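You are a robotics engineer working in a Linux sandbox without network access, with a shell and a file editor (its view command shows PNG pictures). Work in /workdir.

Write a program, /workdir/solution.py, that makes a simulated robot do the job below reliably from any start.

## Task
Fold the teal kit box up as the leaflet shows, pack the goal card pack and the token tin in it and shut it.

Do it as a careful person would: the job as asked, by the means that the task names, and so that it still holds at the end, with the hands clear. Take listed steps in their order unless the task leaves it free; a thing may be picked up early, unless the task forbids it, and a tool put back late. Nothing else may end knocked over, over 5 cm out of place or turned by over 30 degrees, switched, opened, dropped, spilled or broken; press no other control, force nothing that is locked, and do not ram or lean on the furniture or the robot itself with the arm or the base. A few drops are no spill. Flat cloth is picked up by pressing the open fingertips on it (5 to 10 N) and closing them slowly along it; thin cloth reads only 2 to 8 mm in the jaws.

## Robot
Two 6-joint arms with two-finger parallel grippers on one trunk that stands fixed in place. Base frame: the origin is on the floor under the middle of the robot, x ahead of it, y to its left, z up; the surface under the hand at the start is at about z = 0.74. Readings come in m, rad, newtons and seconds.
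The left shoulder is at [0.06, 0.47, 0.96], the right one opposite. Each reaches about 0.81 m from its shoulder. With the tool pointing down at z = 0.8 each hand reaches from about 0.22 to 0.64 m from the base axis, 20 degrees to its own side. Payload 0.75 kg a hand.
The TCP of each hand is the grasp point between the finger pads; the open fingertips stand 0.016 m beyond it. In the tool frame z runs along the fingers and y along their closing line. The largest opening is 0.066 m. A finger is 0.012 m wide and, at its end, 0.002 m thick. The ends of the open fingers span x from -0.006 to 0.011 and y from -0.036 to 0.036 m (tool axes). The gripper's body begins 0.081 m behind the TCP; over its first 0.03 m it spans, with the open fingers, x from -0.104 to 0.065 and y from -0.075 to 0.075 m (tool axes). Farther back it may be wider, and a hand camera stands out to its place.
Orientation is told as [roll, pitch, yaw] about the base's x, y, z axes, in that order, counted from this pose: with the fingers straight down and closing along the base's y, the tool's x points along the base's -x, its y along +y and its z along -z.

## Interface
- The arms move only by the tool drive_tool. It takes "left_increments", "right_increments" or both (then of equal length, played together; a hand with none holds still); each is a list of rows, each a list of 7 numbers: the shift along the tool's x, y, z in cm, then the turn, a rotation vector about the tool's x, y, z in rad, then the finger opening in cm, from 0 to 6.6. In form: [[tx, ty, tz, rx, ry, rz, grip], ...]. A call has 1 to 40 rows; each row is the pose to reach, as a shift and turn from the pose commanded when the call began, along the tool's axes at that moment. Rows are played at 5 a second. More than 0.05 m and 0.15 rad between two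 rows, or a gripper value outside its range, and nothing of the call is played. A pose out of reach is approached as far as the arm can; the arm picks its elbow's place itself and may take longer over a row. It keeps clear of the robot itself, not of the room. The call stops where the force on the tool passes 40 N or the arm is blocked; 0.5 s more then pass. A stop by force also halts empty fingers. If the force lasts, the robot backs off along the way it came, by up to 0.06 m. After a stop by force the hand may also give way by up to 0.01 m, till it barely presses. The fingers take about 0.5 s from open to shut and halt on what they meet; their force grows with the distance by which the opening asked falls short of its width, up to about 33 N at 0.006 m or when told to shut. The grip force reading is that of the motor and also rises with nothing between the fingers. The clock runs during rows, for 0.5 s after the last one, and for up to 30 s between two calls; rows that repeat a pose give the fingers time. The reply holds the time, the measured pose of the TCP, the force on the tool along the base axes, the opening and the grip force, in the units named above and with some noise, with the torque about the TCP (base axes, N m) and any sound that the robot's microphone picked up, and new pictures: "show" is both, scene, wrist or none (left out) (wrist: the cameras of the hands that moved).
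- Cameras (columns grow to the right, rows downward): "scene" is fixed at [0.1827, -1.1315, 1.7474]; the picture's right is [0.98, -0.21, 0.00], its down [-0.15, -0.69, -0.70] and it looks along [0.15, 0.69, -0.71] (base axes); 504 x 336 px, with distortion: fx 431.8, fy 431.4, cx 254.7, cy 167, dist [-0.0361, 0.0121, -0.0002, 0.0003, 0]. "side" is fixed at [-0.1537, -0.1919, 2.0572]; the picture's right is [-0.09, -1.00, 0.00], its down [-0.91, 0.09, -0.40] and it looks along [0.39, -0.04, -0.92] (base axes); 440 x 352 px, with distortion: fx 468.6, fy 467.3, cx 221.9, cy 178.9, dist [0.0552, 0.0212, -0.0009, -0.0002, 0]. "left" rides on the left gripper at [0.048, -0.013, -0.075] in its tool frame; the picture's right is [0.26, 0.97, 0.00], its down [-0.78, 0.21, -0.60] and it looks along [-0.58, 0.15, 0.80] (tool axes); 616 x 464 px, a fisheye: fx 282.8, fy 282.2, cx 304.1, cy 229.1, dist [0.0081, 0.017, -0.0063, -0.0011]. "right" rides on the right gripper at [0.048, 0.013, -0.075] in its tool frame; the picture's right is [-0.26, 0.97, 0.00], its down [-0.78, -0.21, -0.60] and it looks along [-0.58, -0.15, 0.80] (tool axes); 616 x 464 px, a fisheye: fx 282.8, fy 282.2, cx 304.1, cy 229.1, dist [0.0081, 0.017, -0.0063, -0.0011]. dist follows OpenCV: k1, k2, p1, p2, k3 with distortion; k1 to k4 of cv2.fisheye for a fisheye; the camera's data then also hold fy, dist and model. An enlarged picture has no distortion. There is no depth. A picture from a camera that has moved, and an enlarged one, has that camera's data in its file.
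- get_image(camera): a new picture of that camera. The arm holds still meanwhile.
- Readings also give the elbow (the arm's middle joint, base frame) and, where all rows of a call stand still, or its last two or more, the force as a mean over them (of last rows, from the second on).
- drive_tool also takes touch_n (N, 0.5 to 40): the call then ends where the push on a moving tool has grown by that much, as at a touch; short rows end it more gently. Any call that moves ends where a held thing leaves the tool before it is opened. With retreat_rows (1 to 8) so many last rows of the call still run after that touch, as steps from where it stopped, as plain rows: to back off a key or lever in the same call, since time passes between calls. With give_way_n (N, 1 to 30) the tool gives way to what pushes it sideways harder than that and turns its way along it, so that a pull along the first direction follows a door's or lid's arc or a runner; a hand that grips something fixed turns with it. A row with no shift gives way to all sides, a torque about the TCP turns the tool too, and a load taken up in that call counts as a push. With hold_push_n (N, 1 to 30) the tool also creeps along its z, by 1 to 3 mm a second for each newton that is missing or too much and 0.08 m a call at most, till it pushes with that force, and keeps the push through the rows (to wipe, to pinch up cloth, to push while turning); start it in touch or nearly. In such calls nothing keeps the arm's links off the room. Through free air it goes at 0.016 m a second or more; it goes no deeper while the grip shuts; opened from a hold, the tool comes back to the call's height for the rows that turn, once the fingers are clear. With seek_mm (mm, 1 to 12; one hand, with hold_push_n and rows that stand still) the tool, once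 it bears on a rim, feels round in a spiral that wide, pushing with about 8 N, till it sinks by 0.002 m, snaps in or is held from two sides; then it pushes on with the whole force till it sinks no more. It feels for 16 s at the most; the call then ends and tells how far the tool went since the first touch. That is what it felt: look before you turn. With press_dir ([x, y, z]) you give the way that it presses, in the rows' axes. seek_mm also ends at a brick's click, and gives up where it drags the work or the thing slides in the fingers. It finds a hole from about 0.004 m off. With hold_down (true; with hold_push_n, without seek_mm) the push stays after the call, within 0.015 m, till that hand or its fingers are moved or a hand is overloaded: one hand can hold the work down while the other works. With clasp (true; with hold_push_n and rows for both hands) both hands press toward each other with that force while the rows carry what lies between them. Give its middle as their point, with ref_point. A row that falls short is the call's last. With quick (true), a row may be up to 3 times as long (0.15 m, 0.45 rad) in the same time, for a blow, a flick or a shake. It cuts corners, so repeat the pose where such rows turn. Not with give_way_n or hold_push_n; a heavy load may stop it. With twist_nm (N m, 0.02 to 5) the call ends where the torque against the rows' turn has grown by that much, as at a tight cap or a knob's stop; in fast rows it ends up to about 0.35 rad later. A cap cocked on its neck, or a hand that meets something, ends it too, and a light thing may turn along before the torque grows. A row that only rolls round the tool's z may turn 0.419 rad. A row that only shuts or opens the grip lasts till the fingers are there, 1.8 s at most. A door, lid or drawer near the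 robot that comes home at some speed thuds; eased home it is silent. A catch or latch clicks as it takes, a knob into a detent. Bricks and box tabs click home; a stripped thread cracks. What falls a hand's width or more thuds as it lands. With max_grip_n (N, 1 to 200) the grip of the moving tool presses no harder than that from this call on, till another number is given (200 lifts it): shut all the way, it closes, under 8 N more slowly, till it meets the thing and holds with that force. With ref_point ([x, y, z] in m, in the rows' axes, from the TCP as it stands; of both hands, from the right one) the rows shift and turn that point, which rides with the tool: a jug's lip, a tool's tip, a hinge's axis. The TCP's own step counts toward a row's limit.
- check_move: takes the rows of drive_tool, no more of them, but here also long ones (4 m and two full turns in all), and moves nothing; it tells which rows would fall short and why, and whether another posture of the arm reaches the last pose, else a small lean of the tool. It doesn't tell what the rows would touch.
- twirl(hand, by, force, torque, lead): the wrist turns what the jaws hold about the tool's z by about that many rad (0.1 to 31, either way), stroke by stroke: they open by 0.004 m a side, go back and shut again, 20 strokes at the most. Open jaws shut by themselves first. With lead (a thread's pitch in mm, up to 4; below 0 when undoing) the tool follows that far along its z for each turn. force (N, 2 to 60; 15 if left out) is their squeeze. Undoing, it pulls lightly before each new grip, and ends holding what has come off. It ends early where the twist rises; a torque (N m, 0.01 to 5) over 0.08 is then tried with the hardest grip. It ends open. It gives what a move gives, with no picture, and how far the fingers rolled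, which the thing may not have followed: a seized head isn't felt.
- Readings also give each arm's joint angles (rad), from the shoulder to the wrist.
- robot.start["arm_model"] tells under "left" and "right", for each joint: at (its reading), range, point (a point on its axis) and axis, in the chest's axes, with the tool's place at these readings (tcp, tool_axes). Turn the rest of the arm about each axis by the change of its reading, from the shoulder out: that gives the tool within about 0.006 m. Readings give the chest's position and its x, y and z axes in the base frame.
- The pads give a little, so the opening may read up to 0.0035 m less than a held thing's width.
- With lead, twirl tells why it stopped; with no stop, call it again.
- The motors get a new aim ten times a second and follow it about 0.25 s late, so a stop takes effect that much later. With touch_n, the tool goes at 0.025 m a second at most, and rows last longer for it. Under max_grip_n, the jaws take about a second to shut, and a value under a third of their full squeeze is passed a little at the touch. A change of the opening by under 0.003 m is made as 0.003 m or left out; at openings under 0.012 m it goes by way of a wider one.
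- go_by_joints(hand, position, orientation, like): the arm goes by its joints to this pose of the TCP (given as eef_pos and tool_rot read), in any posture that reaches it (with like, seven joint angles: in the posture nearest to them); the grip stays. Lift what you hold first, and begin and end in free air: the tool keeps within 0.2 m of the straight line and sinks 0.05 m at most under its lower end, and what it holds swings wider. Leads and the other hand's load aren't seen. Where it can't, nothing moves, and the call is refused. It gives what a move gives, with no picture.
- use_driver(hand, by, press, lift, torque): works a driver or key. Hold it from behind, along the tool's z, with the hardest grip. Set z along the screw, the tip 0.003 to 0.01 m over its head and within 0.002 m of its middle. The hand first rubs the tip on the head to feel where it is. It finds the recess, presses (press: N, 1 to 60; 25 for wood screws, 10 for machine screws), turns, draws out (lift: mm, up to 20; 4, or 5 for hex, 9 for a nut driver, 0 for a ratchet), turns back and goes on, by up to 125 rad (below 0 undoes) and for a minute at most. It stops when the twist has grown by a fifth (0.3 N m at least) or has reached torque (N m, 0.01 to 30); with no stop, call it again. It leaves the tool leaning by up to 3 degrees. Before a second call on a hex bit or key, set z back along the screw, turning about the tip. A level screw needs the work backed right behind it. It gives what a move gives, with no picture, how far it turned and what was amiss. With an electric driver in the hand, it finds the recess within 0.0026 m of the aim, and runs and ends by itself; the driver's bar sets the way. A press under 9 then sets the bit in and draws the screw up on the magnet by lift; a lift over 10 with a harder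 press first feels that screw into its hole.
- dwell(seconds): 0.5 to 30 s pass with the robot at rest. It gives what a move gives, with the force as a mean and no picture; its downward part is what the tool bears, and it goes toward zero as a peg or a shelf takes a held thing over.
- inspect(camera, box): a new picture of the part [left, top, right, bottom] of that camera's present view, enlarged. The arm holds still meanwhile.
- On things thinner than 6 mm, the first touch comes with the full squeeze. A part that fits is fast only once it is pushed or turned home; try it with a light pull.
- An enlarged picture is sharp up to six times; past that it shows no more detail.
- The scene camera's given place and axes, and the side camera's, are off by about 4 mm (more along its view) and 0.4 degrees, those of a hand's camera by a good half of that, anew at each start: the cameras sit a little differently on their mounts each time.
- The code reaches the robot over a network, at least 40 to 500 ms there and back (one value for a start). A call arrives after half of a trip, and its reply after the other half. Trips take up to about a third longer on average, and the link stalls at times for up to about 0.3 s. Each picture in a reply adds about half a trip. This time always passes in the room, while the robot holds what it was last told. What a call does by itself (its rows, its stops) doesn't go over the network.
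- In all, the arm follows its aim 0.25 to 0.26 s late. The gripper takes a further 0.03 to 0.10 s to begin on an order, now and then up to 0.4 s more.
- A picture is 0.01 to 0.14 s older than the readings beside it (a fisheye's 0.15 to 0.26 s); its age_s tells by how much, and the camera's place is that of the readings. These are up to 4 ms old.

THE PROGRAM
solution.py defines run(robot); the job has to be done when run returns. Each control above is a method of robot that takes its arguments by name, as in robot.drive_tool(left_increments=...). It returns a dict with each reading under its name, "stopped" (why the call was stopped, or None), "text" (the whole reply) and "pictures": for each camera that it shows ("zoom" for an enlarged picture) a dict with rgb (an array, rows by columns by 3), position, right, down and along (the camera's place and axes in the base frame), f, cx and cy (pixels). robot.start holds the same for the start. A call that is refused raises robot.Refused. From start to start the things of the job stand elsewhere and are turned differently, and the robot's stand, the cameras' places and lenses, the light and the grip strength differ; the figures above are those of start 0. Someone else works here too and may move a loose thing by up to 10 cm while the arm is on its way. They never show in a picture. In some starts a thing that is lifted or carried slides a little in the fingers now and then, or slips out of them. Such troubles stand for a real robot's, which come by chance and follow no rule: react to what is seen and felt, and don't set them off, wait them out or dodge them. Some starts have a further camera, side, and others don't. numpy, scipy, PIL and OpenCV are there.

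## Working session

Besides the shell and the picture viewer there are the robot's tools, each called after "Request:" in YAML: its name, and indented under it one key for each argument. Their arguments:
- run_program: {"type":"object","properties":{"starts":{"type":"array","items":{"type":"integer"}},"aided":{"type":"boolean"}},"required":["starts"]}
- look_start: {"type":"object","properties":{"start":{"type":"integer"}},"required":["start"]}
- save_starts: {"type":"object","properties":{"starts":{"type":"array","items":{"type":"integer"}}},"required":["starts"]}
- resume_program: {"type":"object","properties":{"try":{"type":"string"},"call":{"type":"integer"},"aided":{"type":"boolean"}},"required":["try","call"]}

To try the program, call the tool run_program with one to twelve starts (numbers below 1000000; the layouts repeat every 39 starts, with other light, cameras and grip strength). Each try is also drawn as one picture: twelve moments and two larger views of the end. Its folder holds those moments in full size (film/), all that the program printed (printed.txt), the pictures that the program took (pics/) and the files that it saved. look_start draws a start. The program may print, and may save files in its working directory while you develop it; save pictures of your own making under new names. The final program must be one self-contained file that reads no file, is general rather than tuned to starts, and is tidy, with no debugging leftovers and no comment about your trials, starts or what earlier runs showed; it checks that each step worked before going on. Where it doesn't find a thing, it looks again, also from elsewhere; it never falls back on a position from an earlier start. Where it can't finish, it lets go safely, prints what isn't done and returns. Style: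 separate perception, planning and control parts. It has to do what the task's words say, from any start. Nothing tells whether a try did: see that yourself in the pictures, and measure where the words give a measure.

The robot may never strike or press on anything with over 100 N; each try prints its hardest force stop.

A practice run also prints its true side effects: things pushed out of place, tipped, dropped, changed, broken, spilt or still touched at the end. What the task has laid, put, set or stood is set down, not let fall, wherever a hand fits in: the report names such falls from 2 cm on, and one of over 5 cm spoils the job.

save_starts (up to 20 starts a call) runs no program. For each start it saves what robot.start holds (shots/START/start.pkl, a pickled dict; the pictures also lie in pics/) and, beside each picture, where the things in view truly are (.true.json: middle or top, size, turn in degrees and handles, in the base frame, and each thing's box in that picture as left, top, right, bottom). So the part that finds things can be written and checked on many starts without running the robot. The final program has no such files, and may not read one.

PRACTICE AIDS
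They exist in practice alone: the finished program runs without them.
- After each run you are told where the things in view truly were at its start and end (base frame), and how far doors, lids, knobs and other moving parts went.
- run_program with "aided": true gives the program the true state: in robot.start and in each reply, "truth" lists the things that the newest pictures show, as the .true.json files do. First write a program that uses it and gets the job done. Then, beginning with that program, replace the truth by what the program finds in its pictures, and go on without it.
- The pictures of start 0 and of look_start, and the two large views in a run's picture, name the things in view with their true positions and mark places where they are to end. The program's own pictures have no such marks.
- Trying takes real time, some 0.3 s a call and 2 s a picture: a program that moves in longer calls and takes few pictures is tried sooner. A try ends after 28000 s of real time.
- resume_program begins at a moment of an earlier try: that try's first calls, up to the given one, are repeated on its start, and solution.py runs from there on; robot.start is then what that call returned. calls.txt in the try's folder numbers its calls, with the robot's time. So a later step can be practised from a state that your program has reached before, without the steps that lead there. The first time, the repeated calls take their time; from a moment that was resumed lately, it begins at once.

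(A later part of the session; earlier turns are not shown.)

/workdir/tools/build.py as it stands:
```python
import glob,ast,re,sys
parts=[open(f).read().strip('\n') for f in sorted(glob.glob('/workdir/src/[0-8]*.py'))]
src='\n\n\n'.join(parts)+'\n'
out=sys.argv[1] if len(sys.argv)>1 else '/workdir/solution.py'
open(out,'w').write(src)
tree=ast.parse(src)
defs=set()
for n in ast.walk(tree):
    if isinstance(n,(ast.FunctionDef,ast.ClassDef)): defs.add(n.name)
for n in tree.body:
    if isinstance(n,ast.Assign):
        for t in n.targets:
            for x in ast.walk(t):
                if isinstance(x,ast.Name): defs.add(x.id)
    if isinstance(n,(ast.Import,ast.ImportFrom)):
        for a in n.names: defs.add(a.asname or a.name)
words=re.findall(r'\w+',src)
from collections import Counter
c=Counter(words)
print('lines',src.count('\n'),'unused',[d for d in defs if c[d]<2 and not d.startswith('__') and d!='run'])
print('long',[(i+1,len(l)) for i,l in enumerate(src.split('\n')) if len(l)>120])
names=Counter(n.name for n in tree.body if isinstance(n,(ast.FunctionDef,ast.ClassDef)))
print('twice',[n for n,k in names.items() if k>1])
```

Request:
run_program:
  starts: [41,43,52,81,53,87]
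  aided: true

```text
start 41: the program ran to its end; ended at 324 s after 114 calls; force stops 0; side effects: none; picture: runs/102_start41/film.png
truly, at the start (base frame, m): teal kit box middle [0.32, 0.034, 0.741], turned -37.0 degrees; goal card pack middle [0.571, -0.126, 0.749], turned -87.0 degrees; teal kit box inside top [0.321, 0.035, 0.743], turned -37.0 degrees; token tin middle [0.547, -0.004, 0.749], turned -156.0 degrees; hub disc middle [0.35, -0.9, 0.745], turned -90.0 degrees; teal kit box left side middle [0.235, 0.098, 0.741], turned to 0.0 degrees (shut 90.0, open 0.0); teal kit box left back ear middle [0.291, 0.171, 0.741], turned to 0.0 degrees (shut 90.0, open 0.0); wheel leaflet middle [0.529, -0.915, 0.873], turned -90.0 degrees; red wedge middle [0.235, -0.929, 0.757], turned 90.0 degrees; teal kit box back wall middle [0.376, 0.108, 0.741], turned to -0.0 degrees (shut 90.0, open 0.0); teal kit box left front ear middle [0.178, 0.021, 0.741], turned to -0.0 degrees (shut 90.0, open 0.0); teal kit box front wall middle [0.263, -0.041, 0.741], turned to -0.0 degrees (shut 90.0, open 0.0); teal kit box left lid wing middle [0.354, 0.238, 0.741], turned to 0.0 degrees (shut 90.0, open 0.0); box leaflet middle [0.529, -0.475, 0.873], turned -90.0 degrees; teal kit box wall top middle [0.248, -0.06, 0.741], turned to -0.0 degrees (shut 90.0, open 0.0); teal kit box lid middle [0.429, 0.179, 0.741], turned to -0.0 degrees (shut 90.0, open 0.0)
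truly, at the end (base frame, m): teal kit box middle [0.396, 0.045, 0.742], turned 23.0 degrees; goal card pack middle [0.571, -0.126, 0.749], turned -87.0 degrees; teal kit box inside top [0.395, 0.047, 0.743], turned 23.0 degrees; token tin middle [0.551, -0.002, 0.749], turned -158.0 degrees; teal kit box right lid wing middle [0.414, 0.247, 0.768], turned to 0.1 degrees (shut 90.0, open 0.0); teal kit box right back ear middle [0.443, 0.166, 0.762], turned to -10.1 degrees (shut 90.0, open 0.0); teal kit box left front ear middle [0.348, -0.078, 0.762], turned to -7.9 degrees (shut 90.0, open 0.0); teal kit box lid middle [0.327, 0.207, 0.767], turned to 22.8 degrees (shut 90.0, open 0.0); teal kit box lid flap middle [0.297, 0.278, 0.8], turned to 1.3 degrees (shut 90.0, open 0.0); teal kit box wall top middle [0.442, -0.064, 0.742], turned to 0.0 degrees (shut 90.0, open 0.0); teal kit box front wall middle [0.432, -0.041, 0.742], turned to 0.0 degrees (shut 90.0, open 0.0); teal kit box inner wall middle [0.452, -0.086, 0.742], turned to 0.9 degrees (shut 90.0, open 0.0); teal kit box right front ear middle [0.515, -0.008, 0.763], turned to -4.8 degrees (shut 90.0, open 0.0); teal kit box right side middle [0.476, 0.079, 0.763], turned to 82.9 degrees (shut 90.0, open 0.0); teal kit box left side middle [0.315, 0.011, 0.763], turned to 78.7 degrees (shut 90.0, open 0.0); teal kit box back wall middle [0.359, 0.131, 0.741], turned to -0.0 degrees (shut 90.0, open 0.0)
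truly, parts that move: teal kit box left side turns from 90 (shut) to 0 (open) degrees: 0 at the start, 0 to 144.7 on the way, 78.7 at the end; teal kit box left back ear turns from 90 (shut) to 0 (open) degrees: 0 at the start, -22.6 to 1.4 on the way, -7.9 at the end; teal kit box back wall turns from 90 (shut) to 0 (open) degrees: -0 at the start, -1.6 to 1 on the way, -0 at the end; teal kit box left front ear turns from 90 (shut) to 0 (open) degrees: -0 at the start, -22.6 to 23.6 on the way, -7.9 at the end; teal kit box front wall turns from 90 (shut) to 0 (open) degrees: -0 at the start, -3.2 to 0.1 on the way, 0 at the end; teal kit box left lid wing turns from 90 (shut) to 0 (open) degrees: 0 at the start, 0 to 0.1 on the way, 0.1 at the end; teal kit box wall top turns from 90 (shut) to 0 (open) degrees: -0 at the start, -0.1 to 0.7 on the way, 0 at the end; teal kit box lid turns from 90 (shut) to 0 (open) degrees: -0 at the start, -0 to 29.6 on the way, 22.8 at the end

start 43: the program ran to its end; ended at 458 s after 155 calls; force stops 0; side effects: none; picture: runs/102_start43/film.png
truly, at the start (base frame, m): teal kit box middle [0.291, 0.011, 0.741], turned 30.0 degrees; goal card pack middle [0.482, -0.078, 0.749], turned 2.0 degrees; teal kit box inside top [0.29, 0.012, 0.743], turned 30.0 degrees; token tin middle [0.456, 0.125, 0.749], turned -113.0 degrees; teal kit box right back ear middle [0.337, 0.144, 0.741], turned to 0.0 degrees (shut 90.0, open 0.0); teal kit box right lid wing middle [0.283, 0.218, 0.741], turned to 0.0 degrees (shut 90.0, open 0.0); teal kit box right side middle [0.383, 0.063, 0.741], turned to 0.0 degrees (shut 90.0, open 0.0); teal kit box back wall middle [0.245, 0.092, 0.741], turned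 to -0.0 degrees (shut 90.0, open 0.0); teal kit box lid middle [0.202, 0.169, 0.741], turned to 0.0 degrees (shut 90.0, open 0.0); teal kit box right front ear middle [0.43, -0.02, 0.741], turned to -0.0 degrees (shut 90.0, open 0.0); teal kit box lid flap middle [0.16, 0.241, 0.741], turned to 0.0 degrees (shut 90.0, open 0.0); teal kit box left front ear middle [0.247, -0.124, 0.741], turned to -0.0 degrees (shut 90.0, open 0.0); teal kit box front wall middle [0.337, -0.07, 0.741], turned to -0.0 degrees (shut 90.0, open 0.0); teal kit box wall top middle [0.35, -0.092, 0.741], turned to 0.0 degrees (shut 90.0, open 0.0); teal kit box left side middle [0.199, -0.041, 0.741], turned to 0.0 degrees (shut 90.0, open 0.0); teal kit box inner wall middle [0.362, -0.113, 0.741], turned to 0.0 degrees (shut 90.0, open 0.0)
truly, at the end (base frame, m): teal kit box middle [0.435, 0.083, 0.742], turned 13.0 degrees; goal card pack middle [0.318, -0.421, 0.749], turned 1.0 degrees; teal kit box inside top [0.435, 0.085, 0.743], turned 13.0 degrees; token tin middle [0.298, -0.322, 0.749], turned -84.0 degrees; teal kit box lid flap middle [0.377, 0.33, 0.798], turned to 1.3 degrees (shut 90.0, open 0.0); teal kit box lid middle [0.395, 0.255, 0.767], turned to 22.0 degrees (shut 90.0, open 0.0); teal kit box right lid wing middle [0.487, 0.279, 0.768], turned to 0.0 degrees (shut 90.0, open 0.0); teal kit box left front ear middle [0.37, -0.03, 0.762], turned to -2.6 degrees (shut 90.0, open 0.0); teal kit box right back ear middle [0.503, 0.194, 0.762], turned to -9.9 degrees (shut 90.0, open 0.0); teal kit box inner wall middle [0.468, -0.056, 0.742], turned to 1.0 degrees (shut 90.0, open 0.0); teal kit box wall top middle [0.462, -0.032, 0.742], turned to 0.0 degrees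 (shut 90.0, open 0.0); teal kit box front wall middle [0.457, -0.008, 0.742], turned to 0.1 degrees (shut 90.0, open 0.0); teal kit box back wall middle [0.414, 0.174, 0.742], turned to -0.0 degrees (shut 90.0, open 0.0); teal kit box left lid wing middle [0.301, 0.235, 0.768], turned to 0.1 degrees (shut 90.0, open 0.0); teal kit box right front ear middle [0.545, 0.011, 0.762], turned to -6.6 degrees (shut 90.0, open 0.0); teal kit box left back ear middle [0.325, 0.152, 0.762], turned to -7.3 degrees (shut 90.0, open 0.0)
truly, parts that move: teal kit box right back ear turns from 90 (shut) to 0 (open) degrees: 0 at the start, -26.9 to 0.9 on the way, -9.9 at the end; teal kit box right lid wing turns from 90 (shut) to 0 (open) degrees: 0 at the start, 0 to 0 on the way, 0 at the end; teal kit box right side turns from 90 (shut) to 0 (open) degrees: 0 at the start, 0 to 145.8 on the way, 81.4 at the end; teal kit box back wall turns from 90 (shut) to 0 (open) degrees: -0 at the start, -2.8 to 0.6 on the way, -0 at the end; teal kit box lid turns from 90 (shut) to 0 (open) degrees: 0 at the start, 0 to 29.1 on the way, 22 at the end; teal kit box right front ear turns from 90 (shut) to 0 (open) degrees: -0 at the start, -21.8 to 23.4 on the way, -6.6 at the end; teal kit box lid flap turns from 90 (shut) to 0 (open) degrees: 0 at the start, 0 to 1.5 on the way, 1.3 at the end; teal kit box left front ear turns from 90 (shut) to 0 (open) degrees: -0 at the start, -16.9 to 23.6 on the way, -2.6 at the end

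start 52: the program ran to its end; ended at 390 s after 137 calls; force stops 0; side effects: none; picture: runs/102_start52/film.png
truly, at the start (base frame, m): teal kit box middle [0.318, -0.037, 0.741], turned -9.0 degrees; goal card pack middle [0.572, 0.099, 0.749], turned 31.0 degrees; teal kit box inside top [0.318, -0.035, 0.743], turned -9.0 degrees; token tin middle [0.529, -0.065, 0.749], turned 79.0 degrees; teal kit box front wall middle [0.303, -0.129, 0.741], turned to -0.0 degrees (shut 90.0, open 0.0); teal kit box wall top middle [0.3, -0.154, 0.741], turned to -0.0 degrees (shut 90.0, open 0.0); teal kit box inner wall middle [0.296, -0.178, 0.741], turned to 0.0 degrees (shut 90.0, open 0.0); teal kit box right front ear middle [0.407, -0.148, 0.741], turned to -0.0 degrees (shut 90.0, open 0.0); teal kit box right side middle [0.422, -0.053, 0.741], turned to 0.0 degrees (shut 90.0, open 0.0); teal kit box left back ear middle [0.229, 0.071, 0.741], turned to 0.0 degrees (shut 90.0, open 0.0); teal kit box back wall middle [0.333, 0.055, 0.741], turned to -0.0 degrees (shut 90.0, open 0.0); teal kit box left front ear middle [0.199, -0.114, 0.741], turned to -0.0 degrees (shut 90.0, open 0.0); teal kit box left lid wing middle [0.253, 0.16, 0.741], turned to 0.0 degrees (shut 90.0, open 0.0); teal kit box lid middle [0.347, 0.142, 0.741], turned to -0.0 degrees (shut 90.0, open 0.0); teal kit box left side middle [0.214, -0.02, 0.741], turned to 0.0 degrees (shut 90.0, open 0.0); teal kit box right back ear middle [0.437, 0.038, 0.741], turned to 0.0 degrees (shut 90.0, open 0.0)
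truly, at the end (base frame, m): teal kit box middle [0.397, -0.057, 0.742], turned 19.0 degrees; goal card pack middle [0.572, 0.099, 0.749], turned 31.0 degrees; teal kit box inside top [0.397, -0.055, 0.743], turned 19.0 degrees; token tin middle [0.551, -0.055, 0.749], turned 77.0 degrees; teal kit box right lid wing middle [0.429, 0.143, 0.768], turned to 0.1 degrees (shut 90.0, open 0.0); teal kit box right back ear middle [0.452, 0.06, 0.762], turned to -9.1 degrees (shut 90.0, open 0.0); teal kit box lid middle [0.339, 0.109, 0.767], turned to 22.4 degrees (shut 90.0, open 0.0); teal kit box lid flap middle [0.314, 0.182, 0.799], turned to 1.3 degrees (shut 90.0, open 0.0); teal kit box left front ear middle [0.345, -0.176, 0.763], turned to -2.7 degrees (shut 90.0, open 0.0); teal kit box right front ear middle [0.512, -0.118, 0.763], turned to -3.5 degrees (shut 90.0, open 0.0); teal kit box wall top middle [0.437, -0.168, 0.742], turned to 0.0 degrees (shut 90.0, open 0.0); teal kit box front wall middle [0.428, -0.145, 0.742], turned to 0.0 degrees (shut 90.0, open 0.0); teal kit box inner wall middle [0.445, -0.192, 0.742], turned to 1.0 degrees (shut 90.0, open 0.0); teal kit box back wall middle [0.367, 0.031, 0.741], turned to -0.0 degrees (shut 90.0, open 0.0); teal kit box right side middle [0.479, -0.028, 0.763], turned to 83.4 degrees (shut 90.0, open 0.0); teal kit box left side middle [0.315, -0.086, 0.763], turned to 81.2 degrees (shut 90.0, open 0.0)
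truly, parts that move: teal kit box front wall turns from 90 (shut) to 0 (open) degrees: -0 at the start, -2.5 to 0.6 on the way, 0 at the end; teal kit box wall top turns from 90 (shut) to 0 (open) degrees: -0 at the start, -0.1 to 0.4 on the way, 0 at the end; teal kit box inner wall turns from 90 (shut) to 0 (open) degrees: 0 at the start, 0 to 1.5 on the way, 1 at the end; teal kit box right front ear turns from 90 (shut) to 0 (open) degrees: -0 at the start, -21.1 to 24.2 on the way, -3.5 at the end; teal kit box right side turns from 90 (shut) to 0 (open) degrees: 0 at the start, 0 to 144.7 on the way, 83.4 at the end; teal kit box left back ear turns from 90 (shut) to 0 (open) degrees: 0 at the start, -23.2 to 1.4 on the way, -7.9 at the end; teal kit box back wall turns from 90 (shut) to 0 (open) degrees: -0 at the start, -2.5 to 0.8 on the way, -0 at the end; teal kit box left front ear turns from 90 (shut) to 0 (open) degrees: -0 at the start, -16.8 to 23.7 on the way, -2.7 at the end

start 81: the program ran to its end; ended at 594 s after 199 calls; force stops 0; side effects: none; picture: runs/102_start81/film.png
truly, at the start (base frame, m): teal kit box middle [0.329, 0.003, 0.741], turned -13.0 degrees; goal card pack middle [0.513, -0.021, 0.749], turned -144.0 degrees; teal kit box inside top [0.329, 0.005, 0.743], turned -13.0 degrees; token tin middle [0.527, 0.134, 0.749], turned -116.0 degrees; teal kit box lid middle [0.37, 0.18, 0.741], turned to 0.0 degrees (shut 90.0, open 0.0); teal kit box right front ear middle [0.41, -0.114, 0.741], turned to -0.0 degrees (shut 90.0, open 0.0); teal kit box inner wall middle [0.297, -0.136, 0.741], turned to 0.0 degrees (shut 90.0, open 0.0); teal kit box lid flap middle [0.389, 0.261, 0.741],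 turned to 0.0 degrees (shut 90.0, open 0.0); teal kit box wall top middle [0.302, -0.112, 0.741], turned to -0.0 degrees (shut 90.0, open 0.0); teal kit box front wall middle [0.308, -0.088, 0.741], turned to -0.0 degrees (shut 90.0, open 0.0); teal kit box left lid wing middle [0.277, 0.204, 0.741], turned to 0.0 degrees (shut 90.0, open 0.0); teal kit box right lid wing middle [0.464, 0.161, 0.741], turned to 0.0 degrees (shut 90.0, open 0.0); teal kit box back wall middle [0.35, 0.094, 0.741], turned to -0.0 degrees (shut 90.0, open 0.0); teal kit box left back ear middle [0.247, 0.117, 0.741], turned to 0.0 degrees (shut 90.0, open 0.0); teal kit box right back ear middle [0.452, 0.069, 0.741], turned to 0.0 degrees (shut 90.0, open 0.0); teal kit box right side middle [0.432, -0.021, 0.741], turned to 0.0 degrees (shut 90.0, open 0.0)
truly, at the end (base frame, m): teal kit box middle [0.4, 0.099, 0.742], turned 19.0 degrees; goal card pack middle [0.527, -0.11, 0.749], turned -125.0 degrees; teal kit box inside top [0.4, 0.1, 0.743], turned 19.0 degrees; token tin middle [0.579, 0.103, 0.749], turned -113.0 degrees; teal kit box right lid wing middle [0.433, 0.298, 0.769], turned to 0.1 degrees (shut 90.0, open 0.0); teal kit box right back ear middle [0.456, 0.215, 0.762], turned to -9.8 degrees (shut 90.0, open 0.0); teal kit box lid middle [0.344, 0.265, 0.768], turned to 23.7 degrees (shut 90.0, open 0.0); teal kit box lid flap middle [0.319, 0.337, 0.802], turned to 1.3 degrees (shut 90.0, open 0.0); teal kit box left front ear middle [0.347, -0.02, 0.762], turned to -2.6 degrees (shut 90.0, open 0.0); teal kit box inner wall middle [0.446, -0.036, 0.742], turned to 0.9 degrees (shut 90.0, open 0.0); teal kit box wall top middle [0.438, -0.013, 0.742], turned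 to 0.0 degrees (shut 90.0, open 0.0); teal kit box front wall middle [0.43, 0.01, 0.742], turned to 0.1 degrees (shut 90.0, open 0.0); teal kit box right front ear middle [0.516, 0.038, 0.762], turned to -6.7 degrees (shut 90.0, open 0.0); teal kit box right side middle [0.482, 0.127, 0.763], turned to 83.3 degrees (shut 90.0, open 0.0); teal kit box back wall middle [0.37, 0.187, 0.742], turned to -0.0 degrees (shut 90.0, open 0.0); teal kit box left side middle [0.317, 0.071, 0.763], turned to 80.0 degrees (shut 90.0, open 0.0)
truly, parts that move: teal kit box lid turns from 90 (shut) to 0 (open) degrees: 0 at the start, 0 to 29.2 on the way, 23.7 at the end; teal kit box right front ear turns from 90 (shut) to 0 (open) degrees: -0 at the start, -21.2 to 23.7 on the way, -6.7 at the end; teal kit box inner wall turns from 90 (shut) to 0 (open) degrees: 0 at the start, 0 to 1.5 on the way, 0.9 at the end; teal kit box lid flap turns from 90 (shut) to 0 (open) degrees: 0 at the start, 0 to 1.5 on the way, 1.3 at the end; teal kit box wall top turns from 90 (shut) to 0 (open) degrees: -0 at the start, -0.1 to 0.5 on the way, 0 at the end; teal kit box front wall turns from 90 (shut) to 0 (open) degrees: -0 at the start, -2.6 to 0.2 on the way, 0.1 at the end; teal kit box left lid wing turns from 90 (shut) to 0 (open) degrees: 0 at the start, 0 to 0 on the way, 0 at the end; teal kit box right lid wing turns from 90 (shut) to 0 (open) degrees: 0 at the start, 0 to 0.1 on the way, 0.1 at the end

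start 53: the program ran to its end; ended at 512 s after 153 calls; force stops 0; side effects: none; picture: runs/102_start53/film.png
truly, at the start (base frame, m): teal kit box middle [0.29, -0.021, 0.741], turned -39.0 degrees; goal card pack middle [0.545, 0.061, 0.749], turned -17.0 degrees; teal kit box inside top [0.291, -0.019, 0.743], turned -39.0 degrees; token tin middle [0.529, 0.213, 0.749], turned 48.0 degrees; teal kit box right side middle [0.372, -0.087, 0.741], turned to 0.0 degrees (shut 90.0, open 0.0); teal kit box right front ear middle [0.312, -0.161, 0.741], turned to -0.0 degrees (shut 90.0, open 0.0); teal kit box right back ear middle [0.43, -0.014, 0.741], turned to 0.0 degrees (shut 90.0, open 0.0); teal kit box front wall middle [0.231, -0.094, 0.741], turned to -0.0 degrees (shut 90.0, open 0.0); teal kit box wall top middle [0.216, -0.113, 0.741], turned to -0.0 degrees (shut 90.0, open 0.0); box leaflet middle [0.5, -0.372, 0.873], turned -94.0 degrees; teal kit box inner wall middle [0.2, -0.132, 0.741], turned to 0.0 degrees (shut 90.0, open 0.0); teal kit box left lid wing middle [0.33, 0.183, 0.741], turned to 0.0 degrees (shut 90.0, open 0.0); teal kit box back wall middle [0.348, 0.052, 0.741], turned to -0.0 degrees (shut 90.0, open 0.0); teal kit box lid flap middle [0.455, 0.186, 0.741], turned to 0.0 degrees (shut 90.0, open 0.0); teal kit box lid middle [0.403, 0.121, 0.741], turned to 0.0 degrees (shut 90.0, open 0.0); teal kit box right lid wing middle [0.479, 0.063, 0.741], turned to 0.0 degrees (shut 90.0, open 0.0)
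truly, at the end (base frame, m): teal kit box middle [0.387, 0.034, 0.742], turned 19.0 degrees; goal card pack middle [0.547, 0.063, 0.749], turned -17.0 degrees; teal kit box inside top [0.386, 0.035, 0.743], turned 19.0 degrees; token tin middle [0.58, -0.06, 0.749], turned 48.0 degrees; teal kit box right lid wing middle [0.421, 0.233, 0.769], turned to 0.1 degrees (shut 90.0, open 0.0); teal kit box right back ear middle [0.442, 0.15, 0.762], turned to -7.7 degrees (shut 90.0, open 0.0); teal kit box lid middle [0.331, 0.201, 0.768], turned to 23.4 degrees (shut 90.0, open 0.0); teal kit box lid flap middle [0.307, 0.273, 0.801], turned to 1.3 degrees (shut 90.0, open 0.0); teal kit box left front ear middle [0.333, -0.085, 0.763], turned to -3.0 degrees (shut 90.0, open 0.0); teal kit box right front ear middle [0.501, -0.028, 0.763], turned to -5.6 degrees (shut 90.0, open 0.0); teal kit box wall top middle [0.424, -0.078, 0.742], turned to -0.0 degrees (shut 90.0, open 0.0); teal kit box front wall middle [0.416, -0.055, 0.742], turned to 0.0 degrees (shut 90.0, open 0.0); teal kit box inner wall middle [0.432, -0.101, 0.742], turned to 0.9 degrees (shut 90.0, open 0.0); teal kit box right side middle [0.469, 0.061, 0.763], turned to 83.9 degrees (shut 90.0, open 0.0); teal kit box back wall middle [0.357, 0.122, 0.741], turned to -0.0 degrees (shut 90.0, open 0.0); teal kit box left side middle [0.304, 0.006, 0.763], turned to 81.8 degrees (shut 90.0, open 0.0)
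truly, parts that move: teal kit box right side turns from 90 (shut) to 0 (open) degrees: 0 at the start, 0 to 143.8 on the way, 83.9 at the end; teal kit box right front ear turns from 90 (shut) to 0 (open) degrees: -0 at the start, -20.8 to 24.2 on the way, -5.6 at the end; teal kit box right back ear turns from 90 (shut) to 0 (open) degrees: 0 at the start, -21.6 to 1.4 on the way, -7.7 at the end; teal kit box front wall turns from 90 (shut) to 0 (open) degrees: -0 at the start, -3.1 to 0.2 on the way, 0 at the end; teal kit box wall top turns from 90 (shut) to 0 (open) degrees: -0 at the start, -0.1 to 0.7 on the way, -0 at the end; teal kit box inner wall turns from 90 (shut) to 0 (open) degrees: 0 at the start, 0 to 1.7 on the way, 0.9 at the end; teal kit box left lid wing turns from 90 (shut) to 0 (open) degrees: 0 at the start, 0 to 0.1 on the way, 0.1 at the end; teal kit box back wall turns from 90 (shut) to 0 (open) degrees: -0 at the start, -2.2 to 0.8 on the way, -0 at the end

start 87: the program ran to its end; ended at 735 s after 255 calls; force stops 0; side effects: none; picture: runs/102_start87/film.png
truly, at the start (base frame, m): teal kit box middle [0.279, 0.116, 0.741], turned 17.0 degrees; goal card pack middle [0.518, 0.02, 0.749], turned -123.0 degrees; teal kit box inside top [0.278, 0.118, 0.743], turned 17.0 degrees; token tin middle [0.437, 0.2, 0.749], turned -169.0 degrees; teal kit box inner wall middle [0.319, -0.02, 0.741], turned to -0.0 degrees (shut 90.0, open 0.0); teal kit box wall top middle [0.312, 0.003, 0.741], turned to -0.0 degrees (shut 90.0, open 0.0); teal kit box front wall middle [0.305, 0.027, 0.741], turned to -0.0 degrees (shut 90.0, open 0.0); teal kit box right front ear middle [0.407, 0.055, 0.741],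 turned to -0.0 degrees (shut 90.0, open 0.0); teal kit box left front ear middle [0.205, -0.005, 0.741], turned to -0.0 degrees (shut 90.0, open 0.0); teal kit box right side middle [0.38, 0.146, 0.741], turned to 0.0 degrees (shut 90.0, open 0.0); teal kit box left side middle [0.177, 0.086, 0.741], turned to 0.0 degrees (shut 90.0, open 0.0); teal kit box right lid wing middle [0.318, 0.32, 0.741], turned to 0.0 degrees (shut 90.0, open 0.0); teal kit box back wall middle [0.252, 0.206, 0.741], turned to -0.0 degrees (shut 90.0, open 0.0); teal kit box right back ear middle [0.353, 0.235, 0.741], turned to 0.0 degrees (shut 90.0, open 0.0); teal kit box left back ear middle [0.151, 0.175, 0.741], turned to 0.0 degrees (shut 90.0, open 0.0); teal kit box lid middle [0.227, 0.29, 0.741], turned to -0.0 degrees (shut 90.0, open 0.0)
truly, at the end (base frame, m): teal kit box middle [0.425, 0.138, 0.742], turned 19.0 degrees; goal card pack middle [0.305, -0.419, 0.749], turned -149.0 degrees; teal kit box inside top [0.424, 0.14, 0.743], turned 19.0 degrees; token tin middle [0.304, -0.301, 0.749], turned -170.0 degrees; teal kit box right lid wing middle [0.457, 0.338, 0.769], turned to 0.1 degrees (shut 90.0, open 0.0); teal kit box lid flap middle [0.342, 0.377, 0.801], turned to 1.3 degrees (shut 90.0, open 0.0); teal kit box lid middle [0.367, 0.305, 0.768], turned to 23.3 degrees (shut 90.0, open 0.0); teal kit box right back ear middle [0.48, 0.255, 0.763], turned to -11.1 degrees (shut 90.0, open 0.0); teal kit box left front ear middle [0.371, 0.019, 0.762], turned to -1.7 degrees (shut 90.0, open 0.0); teal kit box inner wall middle [0.472, 0.004, 0.742], turned to 1.0 degrees (shut 90.0, open 0.0); teal kit box wall top middle [0.464, 0.027, 0.742], turned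 to 0.0 degrees (shut 90.0, open 0.0); teal kit box back wall middle [0.394, 0.226, 0.742], turned to -0.0 degrees (shut 90.0, open 0.0); teal kit box front wall middle [0.456, 0.05, 0.742], turned to 0.1 degrees (shut 90.0, open 0.0); teal kit box right side middle [0.506, 0.166, 0.763], turned to 86.2 degrees (shut 90.0, open 0.0); teal kit box right front ear middle [0.539, 0.077, 0.763], turned to -5.5 degrees (shut 90.0, open 0.0); teal kit box left lid wing middle [0.276, 0.276, 0.769], turned to 0.0 degrees (shut 90.0, open 0.0)
truly, parts that move: teal kit box inner wall turns from 90 (shut) to 0 (open) degrees: -0 at the start, -0 to 1.4 on the way, 1 at the end; teal kit box wall top turns from 90 (shut) to 0 (open) degrees: -0 at the start, -0 to 0.5 on the way, 0 at the end; teal kit box front wall turns from 90 (shut) to 0 (open) degrees: -0 at the start, -2.5 to 0.2 on the way, 0.1 at the end; teal kit box right front ear turns from 90 (shut) to 0 (open) degrees: -0 at the start, -21.3 to 23.1 on the way, -5.5 at the end; teal kit box left front ear turns from 90 (shut) to 0 (open) degrees: -0 at the start, -15.6 to 22.9 on the way, -1.7 at the end; teal kit box right side turns from 90 (shut) to 0 (open) degrees: 0 at the start, 0 to 145.5 on the way, 86.2 at the end; teal kit box left side turns from 90 (shut) to 0 (open) degrees: 0 at the start, 0 to 143.2 on the way, 75.5 at the end; teal kit box right lid wing turns from 90 (shut) to 0 (open) degrees: 0 at the start, 0 to 0.1 on the way, 0.1 at the end
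```

```bash
cd /workdir; python3 tools/brief.py 102 1300 | sed -E 's/[NF][bf]e=-?[0-9]+\/-[0-9]+ ?//g'; python3 tools/build.py; echo; for s in 41 43 52 81 53 87; do grep swing runs/102_start$s/trace.txt | sed -E 's/.* l\(.*F\((-?[0-9]+) (-?[0-9]+) (-?[0-9]+)\).*/\3/' | tr '\n' ' '; echo; done
```

```text
102_start41: room 644 228 432 -262 #0 > lid29 #1 > Fs56 #2 Fs83 #3 > Ns40 #4 > Ns78 t324
102_start43: room 594 282 390 -196 #0 [tlg9 177 -18] [trg2 -158 -293] [grg4 -182 -391] > lid28 #1 > Fs55 #2 Fs81 #3 > d(11 2 8) Ns31 #4 d(16 3 8) Ns53 > Ns77 t458
102_start52: room 638 228 426 -246 #0 > lid29 #1 > Fs54 #2 Fs83 #3 > Ns38 #4 > d(15 2 7) Ns58 > Ns81 t390
102_start53: room 644 330 420 -160 #0 [tlg9 189 100] [trg11 251 153] > d(13 -5 -5) lid29 #1 > Fs56 #2 Fs83 #3 > Ns36 #4 > d(17 3 10) Ns56 > Ns81 t512
102_start81: room 638 278 432 -208 #0 [grp5 218 -65] > lid29 #1 > Fs54 #2 Fs83 #3 > Ns28 #4 > d(15 4 8) Ns55 > d(13 3 7) Ns58 > d(11 4 6) Ns61 > +20 Ns80 t594
102_start87: room 590 330 372 -148 #0 [tlg9 110 -218] [trg10 -96 -409] [glg11 131 -224] [grg6 -125 -518] > lid29 #1 > Fs56 #2 Fs76 +7 Fs77 +13 Fs78 #3 > d(13 2 10) Ns25 +20 d(10 5 7) Ns35 #4 > d(14 5 8) Ns40 > d(12 2 9) Ns51 > Ns75 t735
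lines 2443 unused []
long []
twice []

24 25 23 18 20 21 22 24 17 19 22 16 15 17 17 15 22 20 19 19 13 15 21 20 19 11 9 12 14 15 11 12 12 13 
26 28 25 20 24 24 27 25 17 21 17 19 20 20 21 21 20 9 23 22 20 11 11 14 14 12 14 11 14 13 21 22 23 11 13 13 15 12 
20 25 25 18 21 26 25 25 21 23 23 19 21 19 20 19 19 22 20 20 14 14 16 21 21 20 13 13 17 13 14 13 14 15 16 20 21 17 14 14 15 16 14 15 
20 23 24 21 19 23 22 23 17 22 22 20 16 17 15 15 20 21 20 21 20 13 16 21 20 20 15 15 16 14 14 15 14 13 16 20 22 21 14 15 15 14 16 17 16 17 21 22 22 17 16 14 14 14 17 13 14 14 14 14 14 22 20 17 16 16 14 14 16 15 16 
23 25 24 27 23 20 22 25 17 20 21 17 20 15 16 18 22 19 21 20 12 15 21 21 20 14 14 14 15 13 15 12 11 20 21 22 13 14 14 13 13 14 
27 27 22 25 22 22 22 23 21 18 22 22 18 17 20 16 16 24 14 16 18 14 19 20 19 20 24 16 16 18 16 14 17 17 16 16 22 19 18 19 19 13 16 19 19 18 17 12 11 14 15 14 14 19 20 20 11 12 12 15 15 14 16 14 14 19 20 20 12 9 14 12 14 14 14 14 12 20 21 18 14 13 14 13 
```

```bash
cd /workdir && python3 tools/brief.py 099 1300 | sed -E 's/[NF][bf]e=-?[0-9]+\/-[0-9]+ ?//g' | sed -E 's/room.*#3/#3/; s/#5.*//'; grep swing runs/102_start81/trace.txt | sed -n 17,36p | cut -c1-150
```

```text
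099_start41: #3 > Ns49 Nfe9 #4 > hover 88>94 d16 !(right hand): 40 N! d(25 15 5) Ns79 Nfe7/0 
099_start43: #3 > hover 86>98 d22 !the box may have moved! > hover 86>98 d22 Ns39 #4 Ns76 
099_start44: #3 > > > Ns53 #4 Ns80 
099_start48: #3 [glg-14 232 -46] > EXC Trouble('there is no room to crease the near side') [('work', 255), ('g', 59), ('fold', 211), ('prepare', 203), ('make_room', 193)] t308
099_start52: #3 > hover 87>98 d25 !the box may have moved! > Ns47 #4 m0 Ns80 
099_start54: #3 > hover 89>97 d18 Ns36 #4 Ns80 
099_start81: #3 > hover 85>96 d12 hover 84>89 d98 Ns40 Nfe9 #4 hover 81>89 d103 !(left hand): 40 N! d(14 3 7) Ns65 > hover 78>89 d102 !the box may have moved! Ns65 hover 79>90 d109 Ns81 
099_start84: #3 > Ns47 #4 Ns79 
099_start85: #3 > Ns45 #4 Ns80 
099_start87: #3 [glg-14 221 -63] > EXC Trouble('there is no room to crease the near side') [('work', 255), ('g', 59), ('fold', 211), ('prepare', 203), ('make_room', 193)] t466
89 299.9 swing r(-114 -58 8)e(-6 2 -2)f(1 0 3)w66 F(-13 -10 5)g0 l(29 24 2)e(0 1 0)f(-1 0 -21)w51 F(3 -3 20)g0
90 301.4 swing r(-111 -58 16)e(-6 2 -9)f(4 0 3)w66 F(-5 0 -13)g0 l(29 24 2)e(0 1 0)f(-2 0 -21)w51 F(7 -5 21)g0
91 302.4 swing r(-111 -58 16)e(-1 -2 -7)f(5 -1 5)w66 F(-7 1 -13)g0 l(29 24 2)e(0 1 0)f(-3 1 -21)w52 F(7 -6 20)g0
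92 303.5 swing r(-111 -58 16)e(4 -5 -6)f(6 -2 6)w66 F(-8 0 -14)g0 l(29 24 2)e(1 2 0)f(-4 1 -21)w52 F(6 -2 21)g1
93 305.0 swing r(-106 -58 23)e(11 -13 -9)f(8 -2 4)w66 F(-7 -1 -12)g0 l(29 24 2)e(2 3 0)f(-5 1 -21)w53 F(9 -4 20)g3
94 306.5 swing r(-99 -58 28)e(11 -18 -11)f(6 -2 1)w66 F(-7 -2 -11)g0 l(29 24 2)e(3 3 0)f(-4 1 -10)w52 F(9 -4 13)g1
95 308.0 swing r(-88 -58 32)e(5 -17 -12)f(4 -1 -1)w53 F(-14 -9 2)g3 l(29 24 2)e(3 3 0)f(-2 1 -10)w52 F(3 2 16)g0
109 360.0 swing r(-114 -58 8)e(-1 2 -1)f(0 0 0)w66 F(-6 -3 3)g0 l(29 24 2)e(-1 1 0)f(0 0 -21)w52 F(4 -7 21)g0
110 361.5 swing r(-111 -58 15)e(3 -2 -2)f(2 -1 2)w66 F(1 2 -8)g0 l(29 24 2)e(-1 1 0)f(-1 1 -21)w52 F(3 -6 20)g0
111 362.9 swing r(-106 -58 22)e(1 -3 -5)f(3 -2 2)w66 F(-1 3 -10)g0 l(29 24 2)e(-2 1 0)f(-2 1 -21)w52 F(4 -5 20)g0
112 364.5 swing r(-100 -58 27)e(2 -6 -7)f(4 -2 1)w66 F(-5 -1 -9)g0 l(29 24 2)e(-1 1 0)f(-2 1 -10)w52 F(2 0 15)g1
113 365.8 swing r(-93 -58 31)e(2 -10 -9)f(3 -2 0)w58 F(-13 -6 1)g2 l(29 24 2)e(1 2 0)f(-2 1 -10)w52 F(2 2 15)g1
114 367.3 swing r(-85 -58 32)e(1 -9 -9)f(3 -1 -1)w49 F(-14 -8 4)g2 l(29 24 2)e(3 3 0)f(-2 1 -10)w52 F(5 -1 16)g1
115 368.8 swing r(-77 -58 31)e(-4 1 -5)f(2 0 -1)w46 F(-12 -7 6)g1 l(29 24 2)e(3 3 0)f(-1 0 -10)w52 F(3 1 14)g1
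116 370.2 swing r(-69 -58 28)e(-9 5 -5)f(2 0 -2)w46 F(-13 -6 6)g0 l(29 24 2)e(3 3 0)f(-1 0 -10)w52 F(1 4 14)g1
117 371.6 swing r(-66 -58 26)e(-11 7 -6)f(1 -1 -2)w46 F(-14 -4 7)g0 l(29 24 2)e(4 3 0)f(-1 0 -10)w52 F(1 2 15)g1
118 372.9 swing r(-63 -58 24)e(-14 8 -6)f(1 -1 -1)w46 F(-14 -5 6)g0 l(29 24 2)e(5 4 0)f(0 1 -10)w52 F(1 1 14)g1
119 374.3 swing r(-61 -58 21)e(-14 8 -7)f(1 -1 -2)w46 F(-13 -6 5)g0 l(29 24 2)e(7 5 0)f(0 1 -10)w52 F(3 1 13)g1
120 375.4 swing r(-61 -58 21)e(-14 8 -8)f(1 -2 -2)w46 F(-13 -5 8)g0 l(29 24 2)e(7 5 0)f(0 1 -10)w52 F(4 0 16)g0
134 428.8 swing r(-112 -58 13)e(0 2 0)f(0 0 0)w66 F(0 0 -4)g0 l(29 24 2)e(-1 0 0)f(0 0 -21)w52 F(3 -2 20)g0
```

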